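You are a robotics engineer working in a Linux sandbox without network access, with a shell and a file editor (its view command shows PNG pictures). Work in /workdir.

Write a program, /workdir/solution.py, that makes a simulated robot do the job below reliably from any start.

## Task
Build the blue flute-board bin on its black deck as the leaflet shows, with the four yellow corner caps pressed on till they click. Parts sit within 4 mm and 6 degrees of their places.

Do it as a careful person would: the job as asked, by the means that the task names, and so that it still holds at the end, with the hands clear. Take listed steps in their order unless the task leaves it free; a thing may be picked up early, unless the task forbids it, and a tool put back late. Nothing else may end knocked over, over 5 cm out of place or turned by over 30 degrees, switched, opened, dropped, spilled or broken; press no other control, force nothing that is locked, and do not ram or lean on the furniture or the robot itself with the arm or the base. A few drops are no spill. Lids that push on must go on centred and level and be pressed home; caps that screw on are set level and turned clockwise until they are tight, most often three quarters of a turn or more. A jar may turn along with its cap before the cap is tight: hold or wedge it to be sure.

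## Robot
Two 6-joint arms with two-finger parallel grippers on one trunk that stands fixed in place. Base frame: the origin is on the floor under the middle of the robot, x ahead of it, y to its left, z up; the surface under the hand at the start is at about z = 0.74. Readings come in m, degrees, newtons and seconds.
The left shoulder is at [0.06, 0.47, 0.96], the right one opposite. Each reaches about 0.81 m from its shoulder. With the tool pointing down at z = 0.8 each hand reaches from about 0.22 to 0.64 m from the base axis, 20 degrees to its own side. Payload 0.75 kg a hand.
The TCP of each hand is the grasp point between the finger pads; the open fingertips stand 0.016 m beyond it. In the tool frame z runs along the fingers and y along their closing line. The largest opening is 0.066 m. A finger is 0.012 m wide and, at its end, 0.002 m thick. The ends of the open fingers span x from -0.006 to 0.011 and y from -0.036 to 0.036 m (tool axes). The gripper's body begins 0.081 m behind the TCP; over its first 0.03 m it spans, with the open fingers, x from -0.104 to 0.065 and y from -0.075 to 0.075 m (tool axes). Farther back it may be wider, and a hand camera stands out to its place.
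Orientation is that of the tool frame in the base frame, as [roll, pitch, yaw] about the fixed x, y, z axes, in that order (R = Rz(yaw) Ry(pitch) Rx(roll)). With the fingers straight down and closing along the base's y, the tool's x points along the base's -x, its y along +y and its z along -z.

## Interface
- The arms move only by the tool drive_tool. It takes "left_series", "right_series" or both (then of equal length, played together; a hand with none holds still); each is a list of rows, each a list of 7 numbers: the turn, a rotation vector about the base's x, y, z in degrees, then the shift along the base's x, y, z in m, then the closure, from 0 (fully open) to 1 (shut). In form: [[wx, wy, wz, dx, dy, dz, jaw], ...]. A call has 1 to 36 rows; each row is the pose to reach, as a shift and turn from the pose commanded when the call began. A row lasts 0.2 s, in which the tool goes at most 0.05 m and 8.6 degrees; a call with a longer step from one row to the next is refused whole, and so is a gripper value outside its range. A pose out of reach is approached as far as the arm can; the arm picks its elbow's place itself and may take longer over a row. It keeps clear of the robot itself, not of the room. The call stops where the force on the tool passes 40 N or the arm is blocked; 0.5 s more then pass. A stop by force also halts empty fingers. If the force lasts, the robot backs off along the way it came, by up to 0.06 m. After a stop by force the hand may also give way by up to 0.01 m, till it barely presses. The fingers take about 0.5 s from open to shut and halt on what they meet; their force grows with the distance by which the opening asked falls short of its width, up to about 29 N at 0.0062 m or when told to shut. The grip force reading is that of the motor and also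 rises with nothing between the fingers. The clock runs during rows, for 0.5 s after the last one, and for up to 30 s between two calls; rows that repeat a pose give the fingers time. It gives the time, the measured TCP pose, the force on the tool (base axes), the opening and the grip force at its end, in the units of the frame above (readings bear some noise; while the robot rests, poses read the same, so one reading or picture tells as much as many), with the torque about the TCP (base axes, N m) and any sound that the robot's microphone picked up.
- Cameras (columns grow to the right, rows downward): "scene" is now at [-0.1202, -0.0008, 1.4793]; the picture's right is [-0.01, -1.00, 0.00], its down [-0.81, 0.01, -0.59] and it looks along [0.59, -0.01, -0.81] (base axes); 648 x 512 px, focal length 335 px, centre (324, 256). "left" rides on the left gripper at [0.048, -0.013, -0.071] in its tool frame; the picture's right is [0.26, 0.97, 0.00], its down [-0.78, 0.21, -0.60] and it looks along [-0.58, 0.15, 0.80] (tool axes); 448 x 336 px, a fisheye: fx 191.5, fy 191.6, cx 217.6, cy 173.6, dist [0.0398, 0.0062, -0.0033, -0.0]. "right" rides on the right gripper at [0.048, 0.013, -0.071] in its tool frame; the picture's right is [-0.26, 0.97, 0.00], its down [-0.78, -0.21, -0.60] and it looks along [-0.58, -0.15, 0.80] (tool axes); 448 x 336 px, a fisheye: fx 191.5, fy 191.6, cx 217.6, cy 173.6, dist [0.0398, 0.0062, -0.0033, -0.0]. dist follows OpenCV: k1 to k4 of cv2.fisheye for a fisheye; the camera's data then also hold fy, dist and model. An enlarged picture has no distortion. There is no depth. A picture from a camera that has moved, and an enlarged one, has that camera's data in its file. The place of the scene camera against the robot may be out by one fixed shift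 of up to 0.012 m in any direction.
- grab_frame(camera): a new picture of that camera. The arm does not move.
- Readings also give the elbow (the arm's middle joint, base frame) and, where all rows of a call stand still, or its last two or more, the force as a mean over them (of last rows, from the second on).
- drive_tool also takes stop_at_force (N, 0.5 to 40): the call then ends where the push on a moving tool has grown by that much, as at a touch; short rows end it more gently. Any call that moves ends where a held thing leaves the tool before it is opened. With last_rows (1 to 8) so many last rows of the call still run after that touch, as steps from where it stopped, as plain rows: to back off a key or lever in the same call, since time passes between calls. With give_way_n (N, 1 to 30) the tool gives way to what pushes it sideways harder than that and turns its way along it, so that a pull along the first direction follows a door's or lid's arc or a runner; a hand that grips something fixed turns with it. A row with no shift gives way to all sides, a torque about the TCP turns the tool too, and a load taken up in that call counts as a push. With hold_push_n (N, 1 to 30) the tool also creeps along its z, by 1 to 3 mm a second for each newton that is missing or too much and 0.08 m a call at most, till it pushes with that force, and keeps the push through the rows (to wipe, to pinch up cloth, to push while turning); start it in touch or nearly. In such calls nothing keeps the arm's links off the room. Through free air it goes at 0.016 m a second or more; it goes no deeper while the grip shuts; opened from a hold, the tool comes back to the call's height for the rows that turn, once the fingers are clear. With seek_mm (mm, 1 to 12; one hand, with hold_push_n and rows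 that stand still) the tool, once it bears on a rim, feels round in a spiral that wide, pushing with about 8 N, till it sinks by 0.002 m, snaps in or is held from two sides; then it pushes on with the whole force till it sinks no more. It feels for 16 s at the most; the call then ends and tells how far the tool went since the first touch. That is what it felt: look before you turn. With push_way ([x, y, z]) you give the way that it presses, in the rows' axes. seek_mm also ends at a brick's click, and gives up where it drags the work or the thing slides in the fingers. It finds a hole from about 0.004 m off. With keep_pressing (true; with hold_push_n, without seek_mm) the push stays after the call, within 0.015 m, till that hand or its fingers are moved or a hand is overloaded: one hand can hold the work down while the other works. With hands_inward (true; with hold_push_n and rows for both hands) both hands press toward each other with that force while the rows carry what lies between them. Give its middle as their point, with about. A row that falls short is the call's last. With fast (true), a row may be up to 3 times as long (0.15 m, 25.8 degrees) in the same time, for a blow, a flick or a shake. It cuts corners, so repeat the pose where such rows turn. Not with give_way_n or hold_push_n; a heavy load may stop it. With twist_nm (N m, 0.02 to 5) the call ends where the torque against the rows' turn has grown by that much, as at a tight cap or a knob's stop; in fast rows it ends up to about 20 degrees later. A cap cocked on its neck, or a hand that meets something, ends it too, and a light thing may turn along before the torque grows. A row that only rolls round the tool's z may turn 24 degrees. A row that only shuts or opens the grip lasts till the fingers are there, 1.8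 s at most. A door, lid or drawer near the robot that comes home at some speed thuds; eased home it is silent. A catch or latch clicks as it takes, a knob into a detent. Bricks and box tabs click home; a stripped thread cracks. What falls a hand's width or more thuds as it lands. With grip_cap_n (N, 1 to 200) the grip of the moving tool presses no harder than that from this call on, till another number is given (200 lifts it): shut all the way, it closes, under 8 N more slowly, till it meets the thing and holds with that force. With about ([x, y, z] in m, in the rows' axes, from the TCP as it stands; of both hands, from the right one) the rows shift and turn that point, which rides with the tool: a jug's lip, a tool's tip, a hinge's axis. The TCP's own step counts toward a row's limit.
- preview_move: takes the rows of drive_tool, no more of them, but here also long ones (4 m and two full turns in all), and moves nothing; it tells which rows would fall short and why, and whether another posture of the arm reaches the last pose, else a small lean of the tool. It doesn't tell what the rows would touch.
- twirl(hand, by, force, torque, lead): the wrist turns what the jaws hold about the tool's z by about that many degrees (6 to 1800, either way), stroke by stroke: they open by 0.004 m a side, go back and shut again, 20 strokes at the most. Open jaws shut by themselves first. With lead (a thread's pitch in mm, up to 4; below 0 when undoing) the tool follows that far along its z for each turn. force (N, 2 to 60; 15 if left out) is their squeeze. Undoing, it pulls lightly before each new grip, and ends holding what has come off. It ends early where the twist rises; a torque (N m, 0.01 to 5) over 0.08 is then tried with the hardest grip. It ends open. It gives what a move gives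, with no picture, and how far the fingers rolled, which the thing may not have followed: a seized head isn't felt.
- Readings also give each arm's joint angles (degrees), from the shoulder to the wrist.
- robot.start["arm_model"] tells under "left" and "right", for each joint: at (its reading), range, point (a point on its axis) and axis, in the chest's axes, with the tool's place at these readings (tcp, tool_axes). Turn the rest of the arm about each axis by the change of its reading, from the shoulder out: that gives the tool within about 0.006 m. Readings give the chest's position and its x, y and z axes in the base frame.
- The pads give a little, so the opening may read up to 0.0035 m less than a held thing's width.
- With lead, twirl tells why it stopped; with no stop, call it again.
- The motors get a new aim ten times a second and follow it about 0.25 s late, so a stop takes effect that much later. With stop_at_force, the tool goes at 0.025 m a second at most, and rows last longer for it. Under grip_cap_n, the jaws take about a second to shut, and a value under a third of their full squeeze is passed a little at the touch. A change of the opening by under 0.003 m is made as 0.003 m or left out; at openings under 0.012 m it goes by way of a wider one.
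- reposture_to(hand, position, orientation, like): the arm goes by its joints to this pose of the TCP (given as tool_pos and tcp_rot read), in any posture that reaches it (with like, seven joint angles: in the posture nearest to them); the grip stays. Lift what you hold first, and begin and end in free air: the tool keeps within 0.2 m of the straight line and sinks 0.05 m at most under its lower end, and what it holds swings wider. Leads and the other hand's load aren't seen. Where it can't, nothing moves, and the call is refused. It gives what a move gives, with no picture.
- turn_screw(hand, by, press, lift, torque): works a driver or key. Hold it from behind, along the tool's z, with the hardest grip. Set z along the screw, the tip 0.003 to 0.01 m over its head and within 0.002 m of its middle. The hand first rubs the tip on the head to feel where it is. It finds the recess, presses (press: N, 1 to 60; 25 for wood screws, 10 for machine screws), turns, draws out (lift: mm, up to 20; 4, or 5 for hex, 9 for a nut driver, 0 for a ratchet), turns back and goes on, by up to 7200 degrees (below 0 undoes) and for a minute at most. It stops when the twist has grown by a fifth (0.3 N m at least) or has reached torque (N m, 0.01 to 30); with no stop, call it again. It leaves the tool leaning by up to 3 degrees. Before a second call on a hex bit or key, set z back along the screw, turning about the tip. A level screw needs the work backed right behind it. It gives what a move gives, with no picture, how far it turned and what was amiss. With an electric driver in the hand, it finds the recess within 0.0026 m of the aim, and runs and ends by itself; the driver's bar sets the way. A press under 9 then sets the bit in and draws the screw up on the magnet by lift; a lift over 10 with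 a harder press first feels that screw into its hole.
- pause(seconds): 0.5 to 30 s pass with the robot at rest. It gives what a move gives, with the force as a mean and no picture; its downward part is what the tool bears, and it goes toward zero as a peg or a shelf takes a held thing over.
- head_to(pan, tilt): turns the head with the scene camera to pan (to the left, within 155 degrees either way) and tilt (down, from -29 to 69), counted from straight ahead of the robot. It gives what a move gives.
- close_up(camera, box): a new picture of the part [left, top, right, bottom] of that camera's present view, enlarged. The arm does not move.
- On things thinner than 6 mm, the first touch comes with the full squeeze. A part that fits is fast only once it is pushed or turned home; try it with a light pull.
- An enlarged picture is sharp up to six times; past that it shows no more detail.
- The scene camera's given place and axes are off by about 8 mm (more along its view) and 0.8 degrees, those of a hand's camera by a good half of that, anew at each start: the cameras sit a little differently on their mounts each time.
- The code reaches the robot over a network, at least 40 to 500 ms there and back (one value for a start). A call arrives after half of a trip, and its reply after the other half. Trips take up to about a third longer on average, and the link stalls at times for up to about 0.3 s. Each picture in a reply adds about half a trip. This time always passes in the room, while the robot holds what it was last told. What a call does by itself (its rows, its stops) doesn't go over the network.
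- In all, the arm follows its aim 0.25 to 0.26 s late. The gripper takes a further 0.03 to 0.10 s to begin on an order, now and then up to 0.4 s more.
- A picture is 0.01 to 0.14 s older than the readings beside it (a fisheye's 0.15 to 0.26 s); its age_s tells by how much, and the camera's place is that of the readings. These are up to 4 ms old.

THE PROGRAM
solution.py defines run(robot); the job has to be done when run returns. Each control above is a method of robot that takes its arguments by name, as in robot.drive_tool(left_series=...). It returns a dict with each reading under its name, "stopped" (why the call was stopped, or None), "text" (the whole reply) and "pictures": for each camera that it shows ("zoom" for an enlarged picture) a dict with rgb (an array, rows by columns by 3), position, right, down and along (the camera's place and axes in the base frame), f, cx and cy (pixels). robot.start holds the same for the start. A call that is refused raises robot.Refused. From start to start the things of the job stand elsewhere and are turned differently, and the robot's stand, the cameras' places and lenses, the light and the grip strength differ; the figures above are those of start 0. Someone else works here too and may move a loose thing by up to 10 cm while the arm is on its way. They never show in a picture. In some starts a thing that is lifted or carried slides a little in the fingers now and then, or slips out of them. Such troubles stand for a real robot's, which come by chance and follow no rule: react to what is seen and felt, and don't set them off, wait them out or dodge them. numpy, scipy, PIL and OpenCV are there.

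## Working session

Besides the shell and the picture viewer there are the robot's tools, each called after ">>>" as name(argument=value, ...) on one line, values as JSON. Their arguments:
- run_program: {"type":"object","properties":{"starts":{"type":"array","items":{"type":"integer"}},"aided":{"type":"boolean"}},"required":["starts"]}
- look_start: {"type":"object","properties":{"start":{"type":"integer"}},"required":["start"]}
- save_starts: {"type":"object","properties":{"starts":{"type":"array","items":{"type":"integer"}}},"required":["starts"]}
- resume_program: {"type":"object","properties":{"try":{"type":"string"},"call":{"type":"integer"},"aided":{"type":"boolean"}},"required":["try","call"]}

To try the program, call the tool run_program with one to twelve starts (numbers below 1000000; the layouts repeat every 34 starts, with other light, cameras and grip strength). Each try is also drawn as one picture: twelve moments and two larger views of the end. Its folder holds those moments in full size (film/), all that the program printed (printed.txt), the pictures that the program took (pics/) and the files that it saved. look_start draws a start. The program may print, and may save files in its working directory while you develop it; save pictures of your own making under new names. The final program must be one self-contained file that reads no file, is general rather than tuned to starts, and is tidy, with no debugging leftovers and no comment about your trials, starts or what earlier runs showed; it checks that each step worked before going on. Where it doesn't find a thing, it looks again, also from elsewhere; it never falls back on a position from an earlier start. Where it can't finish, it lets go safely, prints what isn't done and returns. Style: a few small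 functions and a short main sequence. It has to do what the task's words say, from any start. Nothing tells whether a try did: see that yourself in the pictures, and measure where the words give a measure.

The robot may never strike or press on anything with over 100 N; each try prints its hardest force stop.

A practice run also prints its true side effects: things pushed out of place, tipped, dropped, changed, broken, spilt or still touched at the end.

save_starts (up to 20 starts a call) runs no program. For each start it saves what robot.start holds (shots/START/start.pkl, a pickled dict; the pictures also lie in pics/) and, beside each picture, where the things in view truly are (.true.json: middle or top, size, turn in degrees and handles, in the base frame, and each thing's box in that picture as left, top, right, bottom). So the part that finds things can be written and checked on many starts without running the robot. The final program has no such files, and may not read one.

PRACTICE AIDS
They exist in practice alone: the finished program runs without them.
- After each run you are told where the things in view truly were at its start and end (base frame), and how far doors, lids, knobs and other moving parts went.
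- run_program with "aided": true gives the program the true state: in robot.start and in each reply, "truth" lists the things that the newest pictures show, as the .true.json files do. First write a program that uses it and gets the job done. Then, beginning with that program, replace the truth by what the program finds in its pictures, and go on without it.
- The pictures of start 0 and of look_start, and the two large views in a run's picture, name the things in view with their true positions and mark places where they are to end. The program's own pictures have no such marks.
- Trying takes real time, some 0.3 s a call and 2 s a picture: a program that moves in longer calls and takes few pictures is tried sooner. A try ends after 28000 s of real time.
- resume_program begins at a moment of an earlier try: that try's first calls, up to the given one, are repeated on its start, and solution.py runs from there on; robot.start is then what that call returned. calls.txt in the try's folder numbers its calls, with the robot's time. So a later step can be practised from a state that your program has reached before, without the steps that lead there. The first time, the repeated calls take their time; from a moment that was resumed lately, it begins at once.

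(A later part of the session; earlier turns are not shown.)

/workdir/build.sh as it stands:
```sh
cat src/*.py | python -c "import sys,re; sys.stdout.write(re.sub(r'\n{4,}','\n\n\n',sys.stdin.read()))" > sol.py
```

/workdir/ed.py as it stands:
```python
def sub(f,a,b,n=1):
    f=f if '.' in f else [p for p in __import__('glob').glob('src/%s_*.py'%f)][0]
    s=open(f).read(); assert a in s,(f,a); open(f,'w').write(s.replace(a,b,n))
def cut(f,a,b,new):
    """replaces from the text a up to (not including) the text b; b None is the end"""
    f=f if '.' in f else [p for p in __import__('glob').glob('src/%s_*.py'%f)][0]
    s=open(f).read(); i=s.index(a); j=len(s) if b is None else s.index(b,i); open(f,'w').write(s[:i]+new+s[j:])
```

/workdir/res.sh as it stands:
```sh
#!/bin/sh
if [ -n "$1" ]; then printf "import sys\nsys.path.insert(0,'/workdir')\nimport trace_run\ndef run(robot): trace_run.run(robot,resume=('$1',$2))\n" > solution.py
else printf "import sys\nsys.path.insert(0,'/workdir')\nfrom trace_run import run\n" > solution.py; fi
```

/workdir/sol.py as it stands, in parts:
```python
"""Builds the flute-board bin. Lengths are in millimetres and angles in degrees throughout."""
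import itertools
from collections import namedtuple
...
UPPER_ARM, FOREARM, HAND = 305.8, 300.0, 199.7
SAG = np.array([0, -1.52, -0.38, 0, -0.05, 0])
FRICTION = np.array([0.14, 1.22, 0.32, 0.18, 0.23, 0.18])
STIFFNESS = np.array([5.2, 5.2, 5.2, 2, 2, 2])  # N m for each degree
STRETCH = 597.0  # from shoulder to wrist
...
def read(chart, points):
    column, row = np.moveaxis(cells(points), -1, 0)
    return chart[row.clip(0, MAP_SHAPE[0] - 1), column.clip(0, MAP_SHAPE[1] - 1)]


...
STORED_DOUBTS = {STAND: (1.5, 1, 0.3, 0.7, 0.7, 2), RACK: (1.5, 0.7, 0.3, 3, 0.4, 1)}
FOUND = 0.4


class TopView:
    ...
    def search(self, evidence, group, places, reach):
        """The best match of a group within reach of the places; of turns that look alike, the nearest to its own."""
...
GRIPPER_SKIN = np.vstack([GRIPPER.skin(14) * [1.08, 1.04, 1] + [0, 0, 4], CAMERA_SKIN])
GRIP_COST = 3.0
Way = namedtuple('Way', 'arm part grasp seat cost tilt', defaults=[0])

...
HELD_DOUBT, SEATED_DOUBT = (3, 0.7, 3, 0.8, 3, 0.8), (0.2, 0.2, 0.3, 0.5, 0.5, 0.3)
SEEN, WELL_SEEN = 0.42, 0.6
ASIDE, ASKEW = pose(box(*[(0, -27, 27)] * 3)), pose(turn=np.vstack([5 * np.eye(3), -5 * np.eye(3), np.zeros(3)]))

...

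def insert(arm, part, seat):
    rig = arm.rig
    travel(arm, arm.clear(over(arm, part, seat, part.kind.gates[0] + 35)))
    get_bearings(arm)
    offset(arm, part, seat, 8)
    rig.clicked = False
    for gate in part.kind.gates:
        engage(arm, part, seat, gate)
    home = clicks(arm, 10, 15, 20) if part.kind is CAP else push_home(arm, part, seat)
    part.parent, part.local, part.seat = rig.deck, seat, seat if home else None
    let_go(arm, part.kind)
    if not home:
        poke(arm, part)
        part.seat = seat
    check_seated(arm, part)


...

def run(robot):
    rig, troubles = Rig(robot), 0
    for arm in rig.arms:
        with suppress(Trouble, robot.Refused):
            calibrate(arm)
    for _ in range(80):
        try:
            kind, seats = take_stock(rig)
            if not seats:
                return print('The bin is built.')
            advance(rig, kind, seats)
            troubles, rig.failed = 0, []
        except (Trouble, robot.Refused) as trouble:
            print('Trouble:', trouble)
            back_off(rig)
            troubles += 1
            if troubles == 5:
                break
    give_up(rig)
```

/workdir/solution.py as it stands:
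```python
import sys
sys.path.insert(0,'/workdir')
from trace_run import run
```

```bash
cd /workdir && python - <<'E'
from ed import *
sub('a','''"""Builds the flute-board bin. Lengths are in millimetres and angles in degrees throughout."""
''','''"""Builds the flute-board bin in the leaflet's order: posts, long walls, short walls, divider, channels, caps.

Models of the parts are fitted to the pictures, which gives both the places of the things and the errors of the arms'
readings. Each round surveys the table, then sets one part or drags the deck to where its open seats can be reached.
The main sequence is `run`, at the end. Lengths are in millimetres and angles in degrees throughout.
"""
''')
sub('c','''SAG = np.array([0, -1.52, -0.38, 0, -0.05, 0])
FRICTION = np.array([0.14, 1.22, 0.32, 0.18, 0.23, 0.18])
''','''SAG = np.array([0, -1.52, -0.38, 0, -0.05, 0])  # the lead that each joint needs against the arm's weight
FRICTION = np.array([0.14, 1.22, 0.32, 0.18, 0.23, 0.18])  # and against its friction
''')
sub('h',"SEEN, WELL_SEEN = 0.42, 0.6\n","SEEN, WELL_SEEN = 0.42, 0.6  # shares of a thing's edges that match the pictures\n")
sub('f',"FOUND = 0.4\n","FOUND = 0.4  # the least score of a match on the map\n")
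sub('g',"GRIP_COST = 3.0\n","GRIP_COST = 3.0  # of taking hold of the deck once more\n")
sub('h','''def insert(arm, part, seat):
''','''def insert(arm, part, seat):
    """Carries a held part to its seat, lines it up, presses it home, lets go and checks it."""
''')
sub('i','''def run(robot):
''','''def run(robot):
    """Goes on step by step till no seat is empty, or till five steps in a row have failed."""
''')
E
sh build.sh; awk 'length>120' sol.py; cp sol.py solution.py; cp sol.py v/sol_054.py; python -c "import ast;ast.parse(open('solution.py').read())"; grep -nE "open\(|import os|pickle|truth|print\(|start [0-9]" solution.py; tail -75 solution.py
```

```text
505:        """Takes the hand's fitted pose as the truth behind the present reading."""
1092:def footprint(kind):
1099:    own, points = relief([rig.deck]) > 0, footprint(DECK)
1176:    busy[tuple(cells(spread(path, footprint(DECK))).reshape(-1, 2).T[::-1])] = True
1178:    room = gaps(spots, footprint(part.kind), busy)
1220:    points = spread(path, footprint(DECK))
1626:    print('Not finished. Still to be set:', ', '.join(f'{count} x {name}' for name, count in left.items() if count))
1639:                return print('The bin is built.')
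1643:            print('Trouble:', trouble)
def advance(rig, kind, seats):
    """Sets one part, or moves the deck or a small part in its way so that one can be set."""
    put_away(rig, (CHANNEL, CAP))
    ways = ways_to(rig, kind, seats)
    if not ways:
        rig.things = [thing for thing in rig.things if thing.parent or thing.kind.proper is not kind]
        look_around(rig)
        raise Trouble(f'no {kind.name} can be taken')
    way, cost = best_way(rig, ways, rig.deck.T)
    handle, path = best_drag(rig, ways) if not way or cost > min(way.cost for way in ways) + 1.5 else (None, None)
    if not handle:
        if not rig.holder(way.part):
            take(way)
        return insert(way.arm, way.part, way.seat) if way.part.kind is kind else turn_over(way.arm, way.part)
    for part in in_the_way(rig, path):
        aside = way_aside(rig, part, path)
        if aside and not rig.on(aside.arm.grip):
            take(aside)
            return lay_down(aside.arm, part, aside.seat)
    return drag(handle, path)


def back_off(rig):
    """After trouble, each hand keeps a part that it still holds and opens on anything else."""
    for arm in rig.arms:
        for part in rig.on(arm.grip):
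            if arm.opening < part.kind.width - 3:
                rig.things.remove(part)
        if not rig.on(arm.grip):
            arm.open_to(arm.opening + 15 * (arm.closure == 1))


def take_stock(rig):
    """Takes the hands out of the way and surveys the table; the first time, they seek what that does not show."""
    first = rig.floor is None
    for arm in rig.arms:
        park(arm)
    try:
        survey(rig)
    finally:
        if first:
            look_around(rig)
    return open_seats(rig)


def give_up(rig):
    """Sets down what the hands hold, takes them clear and tells what is left to do."""
    with suppress(Trouble, rig.robot.Refused):
        put_away(rig, [kind for kind, _ in STEPS])
        for arm in rig.arms:
            park(arm)
    left = {kind.name: len(seats) - len(rig.seated(kind)) for kind, seats in STEPS}
    print('Not finished. Still to be set:', ', '.join(f'{count} x {name}' for name, count in left.items() if count))


def run(robot):
    """Goes on step by step till no seat is empty, or till five steps in a row have failed."""
    rig, troubles = Rig(robot), 0
    for arm in rig.arms:
        with suppress(Trouble, robot.Refused):
            calibrate(arm)
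    for _ in range(80):
        try:
            kind, seats = take_stock(rig)
            if not seats:
                return print('The bin is built.')
            advance(rig, kind, seats)
            troubles, rig.failed = 0, []
        except (Trouble, robot.Refused) as trouble:
            print('Trouble:', trouble)
            back_off(rig)
            troubles += 1
            if troubles == 5:
                break
    give_up(rig)
```

>>> run_program(starts=[20,21,22,23])

```text
start 20: the program ran to its end; ended at 1451 s after 1161 calls; force stops 0; side effects: none; picture: runs/054_start20/film.png
truly, at the start (base frame, m): bin deck middle [0.448, 0.09, 0.754], turned -3.0 degrees; grooved corner post middle [0.461, -0.106, 0.806], turned -97.0 degrees; grooved corner post middle [0.454, -0.16, 0.806], turned -7.0 degrees; grooved corner post middle [0.448, -0.215, 0.806], turned -97.0 degrees; grooved corner post middle [0.441, -0.269, 0.806], turned -7.0 degrees; long bin wall middle [0.41, 0.404, 0.791], turned -80.0 degrees; edge channel middle [0.21, -0.2, 0.748], turned -52.0 degrees; long bin wall middle [0.459, 0.413, 0.791], turned -80.0 degrees; edge channel middle [0.371, -0.123, 0.748], turned -100.0 degrees; short bin wall middle [0.263, 0.377, 0.793], turned -80.0 degrees; short bin wall middle [0.312, 0.386, 0.793], turned -80.0 degrees; short bin wall middle [0.361, 0.395, 0.793], turned -80.0 degrees; corner cap middle [0.262, 0.206, 0.748], turned 127.0 degrees; corner cap middle [0.496, -0.402, 0.748], turned 72.0 degrees; corner cap middle [0.57, -0.21, 0.748], turned 78.0 degrees; corner cap middle [0.459, -0.036, 0.748], turned 157.0 degrees
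truly, at the end (base frame, m): bin deck middle [0.377, 0.136, 0.754], turned 29.0 degrees; grooved corner post middle [0.322, 0.026, 0.806], turned 29.0 degrees; grooved corner post middle [0.498, 0.122, 0.806], turned 119.0 degrees; grooved corner post middle [0.255, 0.149, 0.806], turned -61.0 degrees; grooved corner post middle [0.431, 0.245, 0.806], turned -151.0 degrees; long bin wall middle [0.342, 0.197, 0.811], turned -151.0 degrees; edge channel middle [0.411, 0.074, 0.85], turned -151.0 degrees; long bin wall middle [0.41, 0.074, 0.811], turned -151.0 degrees; edge channel middle [0.342, 0.197, 0.85], turned -151.0 degrees; short bin wall middle [0.377, 0.135, 0.791], turned -61.0 degrees; short bin wall middle [0.289, 0.087, 0.813], turned -61.0 degrees; short bin wall middle [0.464, 0.185, 0.813], turned -62.0 degrees; corner cap middle [0.431, 0.245, 0.866], turned -153.0 degrees; corner cap middle [0.322, 0.026, 0.866], turned 77.0 degrees; corner cap middle [0.255, 0.149, 0.866], turned 50.0 degrees; corner cap middle [0.498, 0.122, 0.866], turned 149.0 degrees
Trouble: the channel has slid
Trouble: no channel can be taken
The bin is built.

start 21: the program ran to its end; ended at 1375 s after 1317 calls; force stops 0; side effects: none; picture: runs/054_start21/film.png
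truly, at the start (base frame, m): bin deck middle [0.41, 0.204, 0.754], turned -61.0 degrees; grooved corner post middle [0.457, -0.054, 0.806], turned -80.0 degrees; grooved corner post middle [0.467, -0.108, 0.806], turned 10.0 degrees; grooved corner post middle [0.476, -0.162, 0.806], turned -80.0 degrees; grooved corner post middle [0.485, -0.217, 0.806], turned 10.0 degrees; long bin wall middle [0.411, 0.474, 0.791], turned -94.0 degrees; edge channel middle [0.265, -0.082, 0.748], turned 87.0 degrees; long bin wall middle [0.461, 0.471, 0.791], turned -94.0 degrees; edge channel middle [0.332, -0.144, 0.748], turned 87.0 degrees; short bin wall middle [0.262, 0.483, 0.793], turned -94.0 degrees; short bin wall middle [0.312, 0.48, 0.793], turned -94.0 degrees; short bin wall middle [0.362, 0.477, 0.793], turned -94.0 degrees; corner cap middle [0.562, -0.001, 0.748], turned 98.0 degrees; corner cap middle [0.382, -0.163, 0.748], turned -104.0 degrees; corner cap middle [0.342, -0.318, 0.748], turned 2.0 degrees; corner cap middle [0.495, -0.3, 0.748], turned -76.0 degrees
truly, at the end (base frame, m): bin deck middle [0.373, 0.14, 0.754], turned -111.0 degrees; grooved corner post middle [0.403, 0.022, 0.806], turned 69.0 degrees; grooved corner post middle [0.272, 0.071, 0.806], turned -21.0 degrees; grooved corner post middle [0.474, 0.21, 0.806], turned 159.0 degrees; grooved corner post middle [0.342, 0.259, 0.806], turned -111.0 degrees; long bin wall middle [0.439, 0.116, 0.811], turned -111.0 degrees; edge channel middle [0.307, 0.164, 0.85], turned -110.0 degrees; long bin wall middle [0.307, 0.164, 0.811], turned 70.0 degrees; edge channel middle [0.438, 0.115, 0.85], turned -111.0 degrees; short bin wall middle [0.372, 0.141, 0.791], turned 160.0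 degrees; short bin wall middle [0.337, 0.047, 0.813], turned 159.0 degrees; short bin wall middle [0.407, 0.235, 0.813], turned 160.0 degrees; corner cap middle [0.474, 0.21, 0.866], turned -162.0 degrees; corner cap middle [0.342, 0.259, 0.866], turned 42.0 degrees; corner cap middle [0.272, 0.071, 0.866], turned 89.0 degrees; corner cap middle [0.403, 0.022, 0.866], turned 76.0 degrees
Trouble: the channel stands off its seat
Trouble: the channel stands off its seat
Trouble: the channel stands off its seat
The bin is built.

start 22: the program ran to its end; ended at 1230 s after 1188 calls; force stops 0; side effects: none; picture: runs/054_start22/film.png
truly, at the start (base frame, m): bin deck middle [0.432, 0.147, 0.754], turned -8.0 degrees; grooved corner post middle [0.507, -0.089, 0.806], turned -90.0 degrees; grooved corner post middle [0.507, -0.144, 0.806], turned 0.0 degrees; grooved corner post middle [0.507, -0.199, 0.806], turned -90.0 degrees; grooved corner post middle [0.508, -0.254, 0.806], turned 0.0 degrees; long bin wall middle [0.389, 0.399, 0.791], turned -61.0 degrees; edge channel middle [0.281, -0.237, 0.748], turned 150.0 degrees; long bin wall middle [0.433, 0.423, 0.791], turned -61.0 degrees; edge channel middle [0.3, -0.019, 0.748], turned 15.0 degrees; short bin wall middle [0.258, 0.326, 0.793], turned -61.0 degrees; short bin wall middle [0.301, 0.351, 0.793], turned -61.0 degrees; short bin wall middle [0.345, 0.375, 0.793], turned -61.0 degrees; corner cap middle [0.558, -0.015, 0.748], turned -171.0 degrees; corner cap middle [0.321, -0.089, 0.748], turned 114.0 degrees; corner cap middle [0.593, -0.171, 0.748], turned -5.0 degrees; corner cap middle [0.41, -0.207, 0.748], turned 110.0 degrees
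truly, at the end (base frame, m): bin deck middle [0.348, -0.016, 0.754], turned 75.0 degrees; grooved corner post middle [0.389, -0.131, 0.806], turned 75.0 degrees; grooved corner post middle [0.441, 0.062, 0.806], turned 165.0 degrees; grooved corner post middle [0.254, -0.095, 0.806], turned -15.0 degrees; grooved corner post middle [0.306, 0.099, 0.806], turned -105.0 degrees; long bin wall middle [0.415, -0.035, 0.811], turned -105.0 degrees; edge channel middle [0.28, 0.002, 0.85], turned -105.0 degrees; long bin wall middle [0.28, 0.002, 0.811], turned -105.0 degrees; edge channel middle [0.416, -0.035, 0.85], turned -105.0 degrees; short bin wall middle [0.348, -0.016, 0.791], turned -15.0 degrees; short bin wall middle [0.321, -0.113, 0.813], turned -15.0 degrees; short bin wall middle [0.374, 0.08, 0.813], turned -15.0 degrees; corner cap middle [0.441, 0.062, 0.866], turned 173.0 degrees; corner cap middle [0.389, -0.131, 0.866], turned 127.0 degrees; corner cap middle [0.306, 0.099, 0.866], turned -33.0 degrees; corner cap middle [0.254, -0.095, 0.866], turned 147.0 degrees
The bin is built.

start 23: the program ran to its end; ended at 1284 s after 1127 calls; force stops 0; side effects: none; picture: runs/054_start23/film.png
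truly, at the start (base frame, m): bin deck middle [0.411, 0.087, 0.754], turned -101.0 degrees; grooved corner post middle [0.511, -0.2, 0.806], turned -57.0 degrees; grooved corner post middle [0.541, -0.246, 0.806], turned 33.0 degrees; grooved corner post middle [0.571, -0.292, 0.806], turned -57.0 degrees; grooved corner post middle [0.601, -0.338, 0.806], turned 33.0 degrees; long bin wall middle [0.39, 0.394, 0.791], turned -70.0 degrees; edge channel middle [0.235, -0.258, 0.748], turned 72.0 degrees; long bin wall middle [0.437, 0.412, 0.791], turned -70.0 degrees; edge channel middle [0.332, -0.282, 0.748], turned -93.0 degrees; short bin wall middle [0.249, 0.343, 0.793], turned -70.0 degrees; short bin wall middle [0.296, 0.36, 0.793], turned -70.0 degrees; short bin wall middle [0.343, 0.377, 0.793], turned -70.0 degrees; corner cap middle [0.561, 0.013, 0.748], turned 71.0 degrees; corner cap middle [0.361, -0.087, 0.748], turned -58.0 degrees; corner cap middle [0.419, -0.126, 0.748], turned -105.0 degrees; corner cap middle [0.265, -0.082, 0.748], turned -148.0 degrees
truly, at the end (base frame, m): bin deck middle [0.389, 0.176, 0.754], turned 25.0 degrees; grooved corner post middle [0.51, 0.156, 0.806], turned 115.0 degrees; grooved corner post middle [0.269, 0.197, 0.806], turned -65.0 degrees; grooved corner post middle [0.329, 0.071, 0.806], turned 25.0 degrees; grooved corner post middle [0.45, 0.283, 0.806], turned -155.0 degrees; long bin wall middle [0.42, 0.113, 0.811], turned -155.0 degrees; edge channel middle [0.42, 0.113, 0.85], turned 25.0 degrees; long bin wall middle [0.36, 0.24, 0.811], turned -155.0 degrees; edge channel middle [0.359, 0.24, 0.85], turned 26.0 degrees; short bin wall middle [0.39, 0.177, 0.791], turned -65.0 degrees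; short bin wall middle [0.299, 0.134, 0.813], turned -64.0 degrees; short bin wall middle [0.48, 0.22, 0.813], turned -65.0 degrees; corner cap middle [0.45, 0.283, 0.866], turned 50.0 degrees; corner cap middle [0.51, 0.156, 0.866], turned -67.0 degrees; corner cap middle [0.329, 0.071, 0.866], turned -31.0 degrees; corner cap middle [0.269, 0.197, 0.866], turned -168.0 degrees
The bin is built.
```

```bash
cd /workdir; ls runs/054_start21 runs/054_start21/film; grep -rl "truly" runs/054_start21 --include=*.txt --include=*.json | head -3; wc -l runs/054_start21/calls.txt; ./res.sh
```

```text
runs/054_start21:
calls.txt
film
film.png
pics
printed.txt
solution.py

runs/054_start21/film:
00_0s.png
01_50s.png
02_98s.png
03_146s.png
04_228s.png
05_317s.png
06_496s.png
07_689s.png
08_852s.png
09_996s.png
10_1229s.png
11_1375s.png
1317 runs/054_start21/calls.txt
```

>>> run_program(starts=[21,20], aided=true)

```text
start 21: the program ran to its end; ended at 1167 s after 1090 calls; force stops 0; side effects: none; picture: runs/055_start21/film.png
truly, at the start (base frame, m): bin deck middle [0.41, 0.204, 0.754], turned -61.0 degrees; grooved corner post middle [0.457, -0.054, 0.806], turned -80.0 degrees; grooved corner post middle [0.467, -0.108, 0.806], turned 10.0 degrees; grooved corner post middle [0.476, -0.162, 0.806], turned -80.0 degrees; grooved corner post middle [0.485, -0.217, 0.806], turned 10.0 degrees; long bin wall middle [0.411, 0.474, 0.791], turned -94.0 degrees; edge channel middle [0.265, -0.082, 0.748], turned 87.0 degrees; long bin wall middle [0.461, 0.471, 0.791], turned -94.0 degrees; edge channel middle [0.332, -0.144, 0.748], turned 87.0 degrees; short bin wall middle [0.262, 0.483, 0.793], turned -94.0 degrees; short bin wall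 middle [0.312, 0.48, 0.793], turned -94.0 degrees; short bin wall middle [0.362, 0.477, 0.793], turned -94.0 degrees; corner cap middle [0.562, -0.001, 0.748], turned 98.0 degrees; corner cap middle [0.382, -0.163, 0.748], turned -104.0 degrees; corner cap middle [0.342, -0.318, 0.748], turned 2.0 degrees; corner cap middle [0.495, -0.3, 0.748], turned -76.0 degrees
truly, at the end (base frame, m): bin deck middle [0.375, 0.104, 0.754], turned -129.0 degrees; grooved corner post middle [0.367, -0.018, 0.806], turned 51.0 degrees; grooved corner post middle [0.258, 0.07, 0.806], turned -38.0 degrees; grooved corner post middle [0.492, 0.138, 0.806], turned 141.0 degrees; grooved corner post middle [0.383, 0.226, 0.806], turned -129.0 degrees; long bin wall middle [0.429, 0.059, 0.811], turned -129.0 degrees; edge channel middle [0.429, 0.059, 0.85], turned -129.0 degrees; long bin wall middle [0.32, 0.148, 0.811], turned 51.0 degrees; edge channel middle [0.319, 0.147, 0.85], turned -129.0 degrees; short bin wall middle [0.374, 0.104, 0.791], turned 141.0 degrees; short bin wall middle [0.312, 0.026, 0.813], turned 141.0 degrees; short bin wall middle [0.437, 0.183, 0.813], turned 142.0 degrees; corner cap middle [0.492, 0.138, 0.866], turned 97.0 degrees; corner cap middle [0.383, 0.226, 0.866], turned 32.0 degrees; corner cap middle [0.258, 0.07, 0.866], turned -21.0 degrees; corner cap middle [0.367, -0.018, 0.866], turned 58.0 degrees
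Trouble: the cap is not where it was
The bin is built.

start 20: the program ran to its end; ended at 1393 s after 1121 calls; force stops 0; side effects: none; picture: runs/055_start20/film.png
truly, at the start (base frame, m): bin deck middle [0.448, 0.09, 0.754], turned -3.0 degrees; grooved corner post middle [0.461, -0.106, 0.806], turned -97.0 degrees; grooved corner post middle [0.454, -0.16, 0.806], turned -7.0 degrees; grooved corner post middle [0.448, -0.215, 0.806], turned -97.0 degrees; grooved corner post middle [0.441, -0.269, 0.806], turned -7.0 degrees; long bin wall middle [0.41, 0.404, 0.791], turned -80.0 degrees; edge channel middle [0.21, -0.2, 0.748], turned -52.0 degrees; long bin wall middle [0.459, 0.413, 0.791], turned -80.0 degrees; edge channel middle [0.371, -0.123, 0.748], turned -100.0 degrees; short bin wall middle [0.263, 0.377, 0.793], turned -80.0 degrees; short bin wall middle [0.312, 0.386, 0.793], turned -80.0 degrees; short bin wall middle [0.361, 0.395, 0.793], turned -80.0 degrees; corner cap middle [0.262, 0.206, 0.748], turned 127.0 degrees; corner cap middle [0.496, -0.402, 0.748], turned 72.0 degrees; corner cap middle [0.57, -0.21, 0.748], turned 78.0 degrees; corner cap middle [0.459, -0.036, 0.748], turned 157.0 degrees
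truly, at the end (base frame, m): bin deck middle [0.463, 0.048, 0.754], turned 161.0 degrees; grooved corner post middle [0.581, 0.082, 0.806], turned 161.0 degrees; grooved corner post middle [0.391, 0.147, 0.806], turned -109.0 degrees; grooved corner post middle [0.535, -0.05, 0.806], turned 71.0 degrees; grooved corner post middle [0.346, 0.015, 0.806], turned -19.0 degrees; long bin wall middle [0.441, -0.018, 0.811], turned -19.0 degrees; edge channel middle [0.442, -0.018, 0.85], turned -19.0 degrees; long bin wall middle [0.486, 0.114, 0.811], turned -19.0 degrees; edge channel middle [0.487, 0.114, 0.85], turned -19.0 degrees; short bin wall middle [0.464, 0.049, 0.791], turned 71.0 degrees; short bin wall middle [0.558, 0.015, 0.813], turned 71.0 degrees; short bin wall middle [0.369, 0.081, 0.813], turned 71.0 degrees; corner cap middle [0.391, 0.147, 0.866], turned -19.0 degrees; corner cap middle [0.535, -0.05, 0.866], turned 149.0 degrees; corner cap middle [0.346, 0.015, 0.866], turned 152.0 degrees; corner cap middle [0.581, 0.082, 0.866], turned 160.0 degrees
The bin is built.
```

```bash
cd /workdir; python - <<'E'
import glob,re,numpy as np
np.set_printoptions(linewidth=200,precision=1,suppress=True)
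D={}
for f in sorted(glob.glob('runs/0[45][0-9]_*/log.txt')):
    if f<'runs/049': continue
    kind=None; offs=[]; first=None
    for l in open(f):
        m=re.search(r'INSERT (.*?) \(',l)
        if m: kind=m[1]; offs=[]; first=None
        if ' offset [' in l: offs.append(eval(re.search(r'offset (\[.*?\])',l)[1]))
        if ' press ' in l and first is None and offs: first=offs[-1]
        if ' seated [' in l: D.setdefault(kind,[]).append(eval(re.search(r'seated (\[.*?\])',l)[1])+first[:3])
for k,v in D.items():
    v=np.array(v); print(k,len(v),'rms',np.sqrt((v**2).mean(0)),'max',abs(v).max(0))
v=np.array(D['channel']); print(np.sort(abs(v[:,0]))); print(v[np.argsort(-abs(v[:,0]))[:12]])
E
grep -n "" runs/054_start21/calls.txt | sed -n '700,712p' | cut -c1-200
```

```text
post 100 rms [ 0.3  0.3  0.8  0.2  0.2  0.3  0.4  0.6 15. ] max [ 1.3  1.3  2.2  0.4  0.7  1.1  1.9  2.2 18.4]
long wall 50 rms [ 0.1  0.5  0.4  0.2  0.1  0.1  0.7  0.4 81.8] max [ 0.4  1.6  1.5  1.   0.4  0.4  2.   1.  84.3]
short wall 50 rms [ 0.4  0.5  0.3  0.1  0.2  0.2  0.6  0.3 82.3] max [ 0.9  1.6  0.9  0.3  0.5  0.5  1.9  0.7 85.1]
divider 25 rms [ 0.9  0.3  0.5  0.6  0.2  0.1  0.9  0.3 14.2] max [ 1.4  0.6  1.4  2.3  0.6  0.3  4.   0.6 18.7]
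channel 51 rms [1.2 0.4 0.8 0.5 0.2 0.2 0.9 0.5 7.4] max [ 3.1  1.1  2.1  1.4  0.7  0.4  3.   1.9 10.3]
cap 103 rms [0.3 0.3 0.5 0.2 0.2 0.1 0.3 0.3 2.4] max [0.7 0.8 1.3 0.5 0.4 0.3 1.4 1.  4.9]
[0.1 0.1 0.1 0.2 0.2 0.3 0.3 0.3 0.3 0.3 0.5 0.5 0.6 0.6 0.6 0.6 0.7 0.7 0.7 0.7 0.7 0.8 0.8 0.8 0.9 0.9 0.9 1.1 1.1 1.1 1.2 1.2 1.2 1.3 1.3 1.3 1.4 1.4 1.4 1.5 1.5 1.6 1.6 1.6 1.7 1.8 1.8 2.  2.7
 2.8 3.1]
[[-3.1  0.  -0.2 -0.2  0.1  0.1 -0.1 -0.   6.6]
 [ 2.8  0.3 -0.1 -0.9 -0.2  0.2  1.   0.3  4.6]
 [-2.7  0.3 -0.4 -0.3  0.2 -0.  -0.5  0.4  7.9]
 [-2.   0.1 -0.2 -0.4  0.1 -0.1  0.7 -0.2  7.6]
 [ 1.8 -0.9  1.   0.4 -0.2  0.2 -0.2 -0.   7.2]
 [-1.8 -0.4 -0.1 -0.1  0.2  0.1  0.5  0.   6.6]
 [-1.7  0.1  0.4  0.1  0.3  0.2 -0.7 -0.6  7.8]
 [-1.6  0.5  0.9  1.2 -0.1  0.2 -0.2 -1.   7.1]
 [ 1.6 -0.8  1.3 -0.2  0.7  0.   0.4 -1.4  4.7]
 [-1.6 -0.2 -0.1 -0.3  0.1  0.1  0.3 -0.3  5.7]
 [ 1.5  0.4  0.3 -0.5 -0.1  0.  -0.3  0.3  6.9]
 [ 1.5 -0.  -0.3  1.  -0.1  0.1  2.3  0.3  0.7]]
700:700 762.0 s drive_tool
701:701 763.0 s drive_tool
702:702 763.1 s grab_frame
703:703 763.2 s close_up
704:704 763.4 s close_up
705:705 764.7 s drive_tool
706:706 765.7 s drive_tool
707:707 766.8 s drive_tool
708:708 767.8 s drive_tool
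709:709 769.0 s drive_tool
710:710 771.0 s drive_tool
711:711 771.1 s grab_frame
712:712 771.2 s close_up
```

```bash
cd /workdir; ls; cat build.sh res.sh; wc -l src/*.py sol.py solution.py; cmp sol.py v/sol_054.py && echo same
```

```text
__pycache__
an1.py
an2.py
an3.py
an4.py
an5.py
an6.py
an7.py
bench.py
build.sh
cal1.py
cal2.py
cal3.py
collect.py
dbg.py
dev.py
dimfit.py
e1.py
ed.py
ex1.py
ex2.py
exp1.py
kin0.py
lay.py
lg.sh
meas.py
mont.py
off.py
ov.py
pics
plot.py
rackfit.py
res.sh
res2.sh
runs
sh1.py
shk.py
shots
sl.py
sl2.py
sm.sh
sol.py
solution.py
src
st.py
standfit.py
start0
t1.py
t10.py
t11.py
t12.py
t13.py
t14.py
t15.py
t16.py
t17.py
t18.py
t19.py
t2.py
t20.py
t21.py
t22.py
t23.py
t24.py
t25.py
t26.py
t27.py
t28.py
t29.py
t3.py
t30.py
t31.py
t32.py
t33.py
t4.py
t5.py
t6.py
t7.py
t8.py
t9.py
topview.py
trace_run.py
v
vis0.py
xp.py
cat src/*.py | python -c "import sys,re; sys.stdout.write(re.sub(r'\n{4,}','\n\n\n',sys.stdin.read()))" > sol.py
#!/bin/sh
if [ -n "$1" ]; then printf "import sys\nsys.path.insert(0,'/workdir')\nimport trace_run\ndef run(robot): trace_run.run(robot,resume=('$1',$2))\n" > solution.py
else printf "import sys\nsys.path.insert(0,'/workdir')\nfrom trace_run import run\n" > solution.py; fi
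   225 src/a_geometry.py
   209 src/b_vision.py
   252 src/c_arms.py
    85 src/d_parts.py
    36 src/e_maps.py
   183 src/f_survey.py
   233 src/g_planning.py
   328 src/h_handling.py
    99 src/i_main.py
  1648 sol.py
     3 solution.py
  3301 total
same
```

```bash
cd /workdir; cat src/h_handling.py
```

```text
# ---------------------------------------------------------------- handling

HAND_DOUBT, FIRST_DOUBT, MOUNT_DOUBT = (3, 3, 3, 1, 1, 1), (15, 15, 12, 4, 4, 4), (4, 4, 8, 0.5, 0.5, 0.5)
HELD_DOUBT, SEATED_DOUBT = (3, 0.7, 3, 0.8, 3, 0.8), (0.2, 0.2, 0.3, 0.5, 0.5, 0.3)
SEEN, WELL_SEEN = 0.42, 0.6  # shares of a thing's edges that match the pictures
ASIDE, ASKEW = pose(box(*[(0, -27, 27)] * 3)), pose(turn=np.vstack([5 * np.eye(3), -5 * np.eye(3), np.zeros(3)]))


def calibrate(arm):
    """Refines the given place of the hand's camera by the fingers in its picture, over a ground that shows them."""
    nominal = arm.camera.local
    arm.anchor()
    for step in (0, 50, 50, 50):
        arm.move(shift(y=step * np.sign(arm.shoulder[1])) @ arm.hand.T)
        matches = arm.rig.fit([arm.rig.picture(arm.camera)], arm.fingers, {arm.camera: MOUNT_DOUBT}, 12)
        if all(share(matches, finger) > 0.5 for finger in arm.fingers):
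            return
        arm.camera.local = nominal


def best_bearings(arm, pictures, bodies, guesses):
    """Fits the hand from each guess; gives the best share of edges that match, their number and that pose."""
    tried = []
    for guess in guesses:
        arm.hand.local = guess
        matches = [arm.rig.fit(pictures, bodies, {arm.hand: FIRST_DOUBT}, reach) for reach in (30, 10)][-1]
        tried.append((share(matches, *bodies), sum(count for _, count in matches.values()), arm.hand.local))
    return max(tried, key=lambda result: result[0])


def get_bearings(arm):
    """Finds where the hand truly is from all that its camera sees; returns that picture.

    If the hand leans far over or the fit is poor, the search is wider and the scene camera looks at the fingers too.
    """
    rig, here, fingers = arm.rig, arm.hand.local, corners_of(*arm.fingers)
    picture, bodies = rig.picture(arm.camera), [thing for thing in rig.things if not rig.holder(thing)]
    matched, count, found = best_bearings(arm, [picture], bodies, [here, arm.reading])
    if here[2, 2] > -0.6 or (count > 100 and matched < WELL_SEEN):
        pictures, guesses = [picture, rig.picture(rig.scene, fingers, 25)], [*ASIDE @ here, *arm.reading @ ASKEW]
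        matched, count, found = best_bearings(arm, pictures, bodies + arm.fingers, guesses)
    if count > 100 and matched < 0.35:
        rig.accept({arm.hand: here})
        raise Trouble(f'the {arm.side} hand has lost its bearings')
    rig.accept({arm.hand: found})
    return picture


def between_jaws(T):
    """What the shut jaws leave of a small pose in the tool's axes: a slide and a turn along their faces."""
    return pose(T[:3, 3] * [1, 0, 1], turn_between(np.eye(4), T) * [0, 1, 0])


def find_ends(rig, pictures, part, slides):
    """A long part that has slid lengthwise still lies on its old edges, so slides are tried; tells how far it has."""
    here, tried = part.local, []
    doubt = np.r_[0.3 + np.ptp(slides[:, :3, 3], axis=0) / len(slides) / 2, 0.1, 0.1, 0.1]
    for slide in (np.eye(4), *slides):
        part.local = here @ slide
        hits, count = rig.fit(pictures, [part], {part: doubt})[part]
        tried.append((2 * hits - count * (1 if tried else 0.9), -len(tried), part.local))
    _, number, best = max(tried)
    part.local = best if number else here
    return norm((part.local - here)[:3, 3])


def look(arm, groups, spots, reach=0, others=(), also=()):
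    """Measures the hand, what it holds and some groups of things in close views of the spots; each group must show."""
    rig, bodies = arm.rig, [*itertools.chain(*groups), *others]
    pictures = [rig.picture(arm.camera), rig.picture(arm.camera, spots), rig.picture(rig.scene, spots)]
    posts = [post for post in rig.seated(POST) if post in bodies]
    rig.accept({arm.grip: between_jaws(arm.grip.local), **{post: post.seat for post in posts}})
    free = {arm.hand: HAND_DOUBT, (rig.holder(bodies[0]) or arm).hand: HAND_DOUBT, arm.grip: HELD_DOUBT,
            **doubts(rig, bodies), **dict.fromkeys(posts, SEATED_DOUBT), **dict(also)}
    if reach > 4 and bodies[0].kind is POST and rig.holder(bodies[0]):
        find_ends(rig, pictures[:2], bodies[0], shift(z=range(-36, 0, 4)))
    best = before = {body: body.local for body in free}
    best_share = SEEN
    for wide, more in ((reach, 1), (10, 2), (25, 4)):
        widened = {body: [doubt * more if doubt >= 1 else doubt for doubt in free[body]] for body in free}
        matches = rig.fit(pictures, bodies, widened, wide)
        least = min(share(matches, *group) for group in groups)
        if least > best_share:
            best, best_share = {body: body.local for body in free}, least + 0.1
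        rig.accept(before)
        if least > WELL_SEEN:
            break
    rig.accept(best)
    if best is before:
        raise Trouble(f'the {min(groups, key=lambda group: share(matches, *group))[0].name} is not where it was')
    if reach > 4 and bodies[0].kind.proper is CHANNEL:
        if find_ends(rig, pictures, bodies[0], shift(range(-90, 91, 15))) > 10:
            raise Trouble('the channel has slid')


def travel(arm, T):
    """Goes up, across and down, so that the fingers and what they hold clear everything."""
    if norm(arm.clear(arm.hand.T) - arm.hand.T) > 3:
        arm.move(arm.clear(arm.hand.T))
    arm.anchor()
    arm.follow(arm.swing(arm.clear(T)))
    arm.move(T)


def park(arm):
    side = np.sign(arm.shoulder[1])
    rest = placed(grip_pose(-20 * side), (250, 400 * side, 1130))
    if norm(rest - arm.hand.T) > 20:
        travel(arm, rest)


def look_around(rig):
    """Seeks the things that are missing with the hands' cameras, from one place after another."""
    for (x, y, towards), arm in itertools.product([(330, 220, -100), (480, 260, -45), (310, 420, -70)], rig.arms[::-1]):
        if missing(rig) and not rig.on(arm.grip):
            side = np.sign(arm.shoulder[1])
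            arm.open_to(OPENING)
            travel(arm, placed(grip_pose(towards * side), (x, y * side, 980)))
            find_missing(rig, TopView([get_bearings(arm) if rig.things else rig.picture(arm.camera)]))
            park(arm)


def grip(arm, part, grasp, tilt=0):
    """Comes down on a part, looking again as it nears, and shuts the fingers on it.

    Where the arm is too short to come straight, it comes with a tilt and tips the part toward itself on its foot.
    """
    rig, approach = arm.rig, tilted(grasp, tilt, grasp[2, 3])
    rig.failed.append(Way(arm, part, grasp, None, 0))
    group = rig.on(rig.deck) if part.rides_on(rig.deck) else [part]
    near = [thing for thing in rig.things if thing not in group and norm((thing.T - part.T)[:2, 3]) < 250]
    spots = apply(part.T @ grasp, box((-45, 45), (-30, 30), (-15, 45)))
    arm.open_to(part.kind.width + 20)
    travel(arm, arm.clear(part.T @ shift(z=60) @ approach))
    get_bearings(arm)
    look(arm, [group], spots, 8, near)
    for height in (30, 0):
        arm.settle(part.T @ shift(z=height) @ approach, 1.5)
        look(arm, [group], spots, 5 * (height > 0), near)
    arm.settle(part.T @ tilted(grasp, tilt * HAND / (HAND + grasp[2, 3]), 0), 1)
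    arm.open_to(0)
    arm.grip.local = np.eye(4)
    if abs(arm.opening - part.kind.width + 1) > 2.5:
        raise Trouble(f'the {part.name} is not between the fingers')


def let_go(arm, kind):
    arm.open_to(kind.width + 18)
    arm.move(shift(z=40) @ arm.hand.T, 12)


def carry_to(arm, part, T):
    """Where the hand must be for the part to be at T."""
    return T @ inv(part.T) @ arm.hand.T


def attach(arm, part, grasp):
    part.parent, part.seat, part.local = arm.grip, None, between_jaws(inv(arm.hand.T) @ part.T @ grasp) @ inv(grasp)


def take(way):
    """Grips a part and draws it up, first out from under the robot's platform if it reaches there.

    A loose part that is not found is forgotten, so that it is sought anew.
    """
    arm, part = way.arm, way.part
    try:
        grip(arm, part, way.grasp, way.tilt)
    except Trouble:
        if not part.parent:
            arm.rig.things.remove(part)
        raise
    under = corners_of(arm.rig.platform)[:, 0].max() + 20 - corners_of(part)[:, 0].min() if not part.parent else 0
    attach(arm, part, way.grasp)
    arm.rig.begun = True
    if under > 0:
        arm.move(shift(under, 0, 6) @ arm.hand.T, 8, free=False)
    arm.move(carry_to(arm, part, part.T @ shift(z=45)), 8)
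    look(arm, [[part]], corners_of(part), 6)


def turn_over(giver, part):
    """Passes a fallen part to the other hand, which takes it by its top; the hand that is left empty draws back."""
    way, fallen = way_across(giver, part), part.kind
    travel(giver, carry_to(giver, part, way.seat @ inv(fallen.rest)))
    get_bearings(giver)
    part.become(fallen.proper, part.local @ fallen.rest)
    empty = way.arm
    try:
        grip(way.arm, part, way.grasp)
        attach(way.arm, part, way.grasp)
        empty = giver
    except Trouble:
        part.become(fallen, part.local @ inv(fallen.rest))
        raise
    finally:
        empty.open_to(fallen.width + 18)
        empty.move(empty.hand.T @ shift(z=-70), 12)
        park(empty)


def lay_down(arm, part, spot):
    travel(arm, carry_to(arm, part, spot @ shift(z=40)))
    get_bearings(arm)
    arm.move(carry_to(arm, part, spot @ shift(z=8)), 4, free=False)
    arm.move(carry_to(arm, part, spot @ shift(z=-6)), 2, free=False)
    part.parent, part.local = None, spot
    let_go(arm, part.kind)


def place_of(rig, seat):
    """Where a seat on the deck is, shifted as the tops of the posts beside it lean."""
    beside = [post for post in rig.seated(POST) if norm((post.seat - seat)[:2, 3]) < 110]
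    leans = [(post.local - post.seat)[:2] @ [0, 0, 112, 1] for post in beside]
    return rig.deck.T @ shift(*np.mean(leans or [(0, 0)], 0)) @ seat


def over(arm, part, seat, height):
    return carry_to(arm, part, place_of(arm.rig, seat) @ shift(z=height))


def offset(arm, part, seat, reach=0):
    """How far each corner of a held part's foot is from where it belongs, in the seat's axes."""
    rig, foot = arm.rig, part.kind.foot
    spots = np.vstack([apply(part.T, foot), apply(rig.deck.T @ seat @ shift(z=part.kind.gates[0]), foot)])
    look(arm, [[part], rig.on(rig.deck)], spots, reach)
    return apply(inv(place_of(rig, seat)) @ part.T, foot) - foot


def lower(arm, part, seat, gate):
    """Lowers a part into a gate, sliding off an end that catches; tells whether it has entered."""
    arm.move(over(arm, part, seat, max(gate - 8, 2)), 2, free=False)
    heights = offset(arm, part, seat)[:, 2]
    if heights.min() + 3 < gate - 3 < heights.max():
        aside = -4 * np.sign(part.kind.foot[heights.argmax(), 0]) * part.T[:3, 0] * [1, 1, 0]
        arm.move(shift(*aside) @ arm.hand.T, 1, free=False)
        arm.move(shift(z=-8) @ arm.hand.T, 2, free=False)
        heights = offset(arm, part, seat)[:, 2]
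    return heights.max() < gate - 3


def engage(arm, part, seat, gate):
    """Lines a held part up just above a gate, by sight, till it enters."""
    for attempt in range(10):
        arm.move(over(arm, part, seat, gate + 20), 15)
        arm.move(over(arm, part, seat, gate + 4), 2)
        if abs(offset(arm, part, seat)[:, :2]).max() < 0.8 + 0.15 * attempt and lower(arm, part, seat, gate):
            return
    raise Trouble(f'the {part.name} does not enter its seat')


def push_home(arm, part, seat):
    """Slides an entered part down and presses till it is seen to be home."""
    if (inv(arm.rig.deck.T @ seat) @ part.T)[2, 3] > 8:
        arm.move(over(arm, part, seat, 3), 5, free=False)
    for force, allowed in ((10, 2), (15, 2.5), (20, 3), (26, 4), (32, 6)):
        arm.press(force)
        if offset(arm, part, seat, 4)[:, 2].max() < allowed:
            return True
    raise Trouble(f'the {part.name} does not go home')


def clicks(arm, *forces):
    """Presses harder and harder till a click has been heard; tells whether it has."""
    for force in forces:
        if not arm.rig.clicked:
            arm.press(force)
    return arm.rig.clicked


def poke(arm, cap):
    """Presses on the middle of a cap with the shut fingertips, which cannot slide down its sides."""
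    arm.open_to(0)
    look(arm, [arm.rig.on(arm.rig.deck)], corners_of(cap))
    tips = corners_of(*arm.fingers)
    T = shift(*apply(cap.T, (0, 0, 16)) - tips[np.argsort(tips[:, 2])[:4]].mean(0)) @ arm.hand.T
    arm.settle(shift(z=9) @ T)
    arm.move(T, 2, free=False)
    clicks(arm, 15, 20, 25, 30, 34)
    arm.move(shift(z=40) @ arm.hand.T, 12)
    if not arm.rig.clicked:
        raise Trouble('the cap does not click')


def check_seated(arm, part):
    """Measures a part that has been let go in its seat; one that stands off it counts as not set."""
    rig, corners = arm.rig, part.shape.corners
    others = [thing for thing in rig.on(rig.deck) if thing is not part]
    look(arm, [[part], others], corners_of(part), also={part: (1.5, 1.5, 3, 1, 1, 1)})
    misses = apply(part.local, corners) - apply(part.seat, corners)
    if max(*abs(misses[:, 2]), norm(misses.mean(0))) > 3 and part.kind is not CAP:
        part.seat = None
        raise Trouble(f'the {part.name} stands off its seat')
    part.local = part.seat


def insert(arm, part, seat):
    """Carries a held part to its seat, lines it up, presses it home, lets go and checks it."""
    rig = arm.rig
    travel(arm, arm.clear(over(arm, part, seat, part.kind.gates[0] + 35)))
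    get_bearings(arm)
    offset(arm, part, seat, 8)
    rig.clicked = False
    for gate in part.kind.gates:
        engage(arm, part, seat, gate)
    home = clicks(arm, 10, 15, 20) if part.kind is CAP else push_home(arm, part, seat)
    part.parent, part.local, part.seat = rig.deck, seat, seat if home else None
    let_go(arm, part.kind)
    if not home:
        poke(arm, part)
        part.seat = seat
    check_seated(arm, part)


def drag(way, path):
    """Slides the deck along a path by one of its handles."""
    arm, deck = way.arm, way.arm.rig.deck
    grip(arm, way.part, way.grasp)
    held = inv(deck.T) @ arm.hand.T
    joints = np.array([arm.joints, *(arm.joints_for(T @ held) for T in path[1:])])
    joints[1:-1] = (joints[:-2] + joints[1:-1] + joints[2:]) / 3
    arm.follow([a + (b - a) * t for a, b in zip(joints, joints[1:]) for t in (1 / 3, 2 / 3, 1)], free=False)
    arm.press(5)
    T = arm.hand.T @ inv(held)
    deck.local = on_table(*T[:2, 3], heading(T[:3, 0]))
    let_go(arm, way.part.kind)
```

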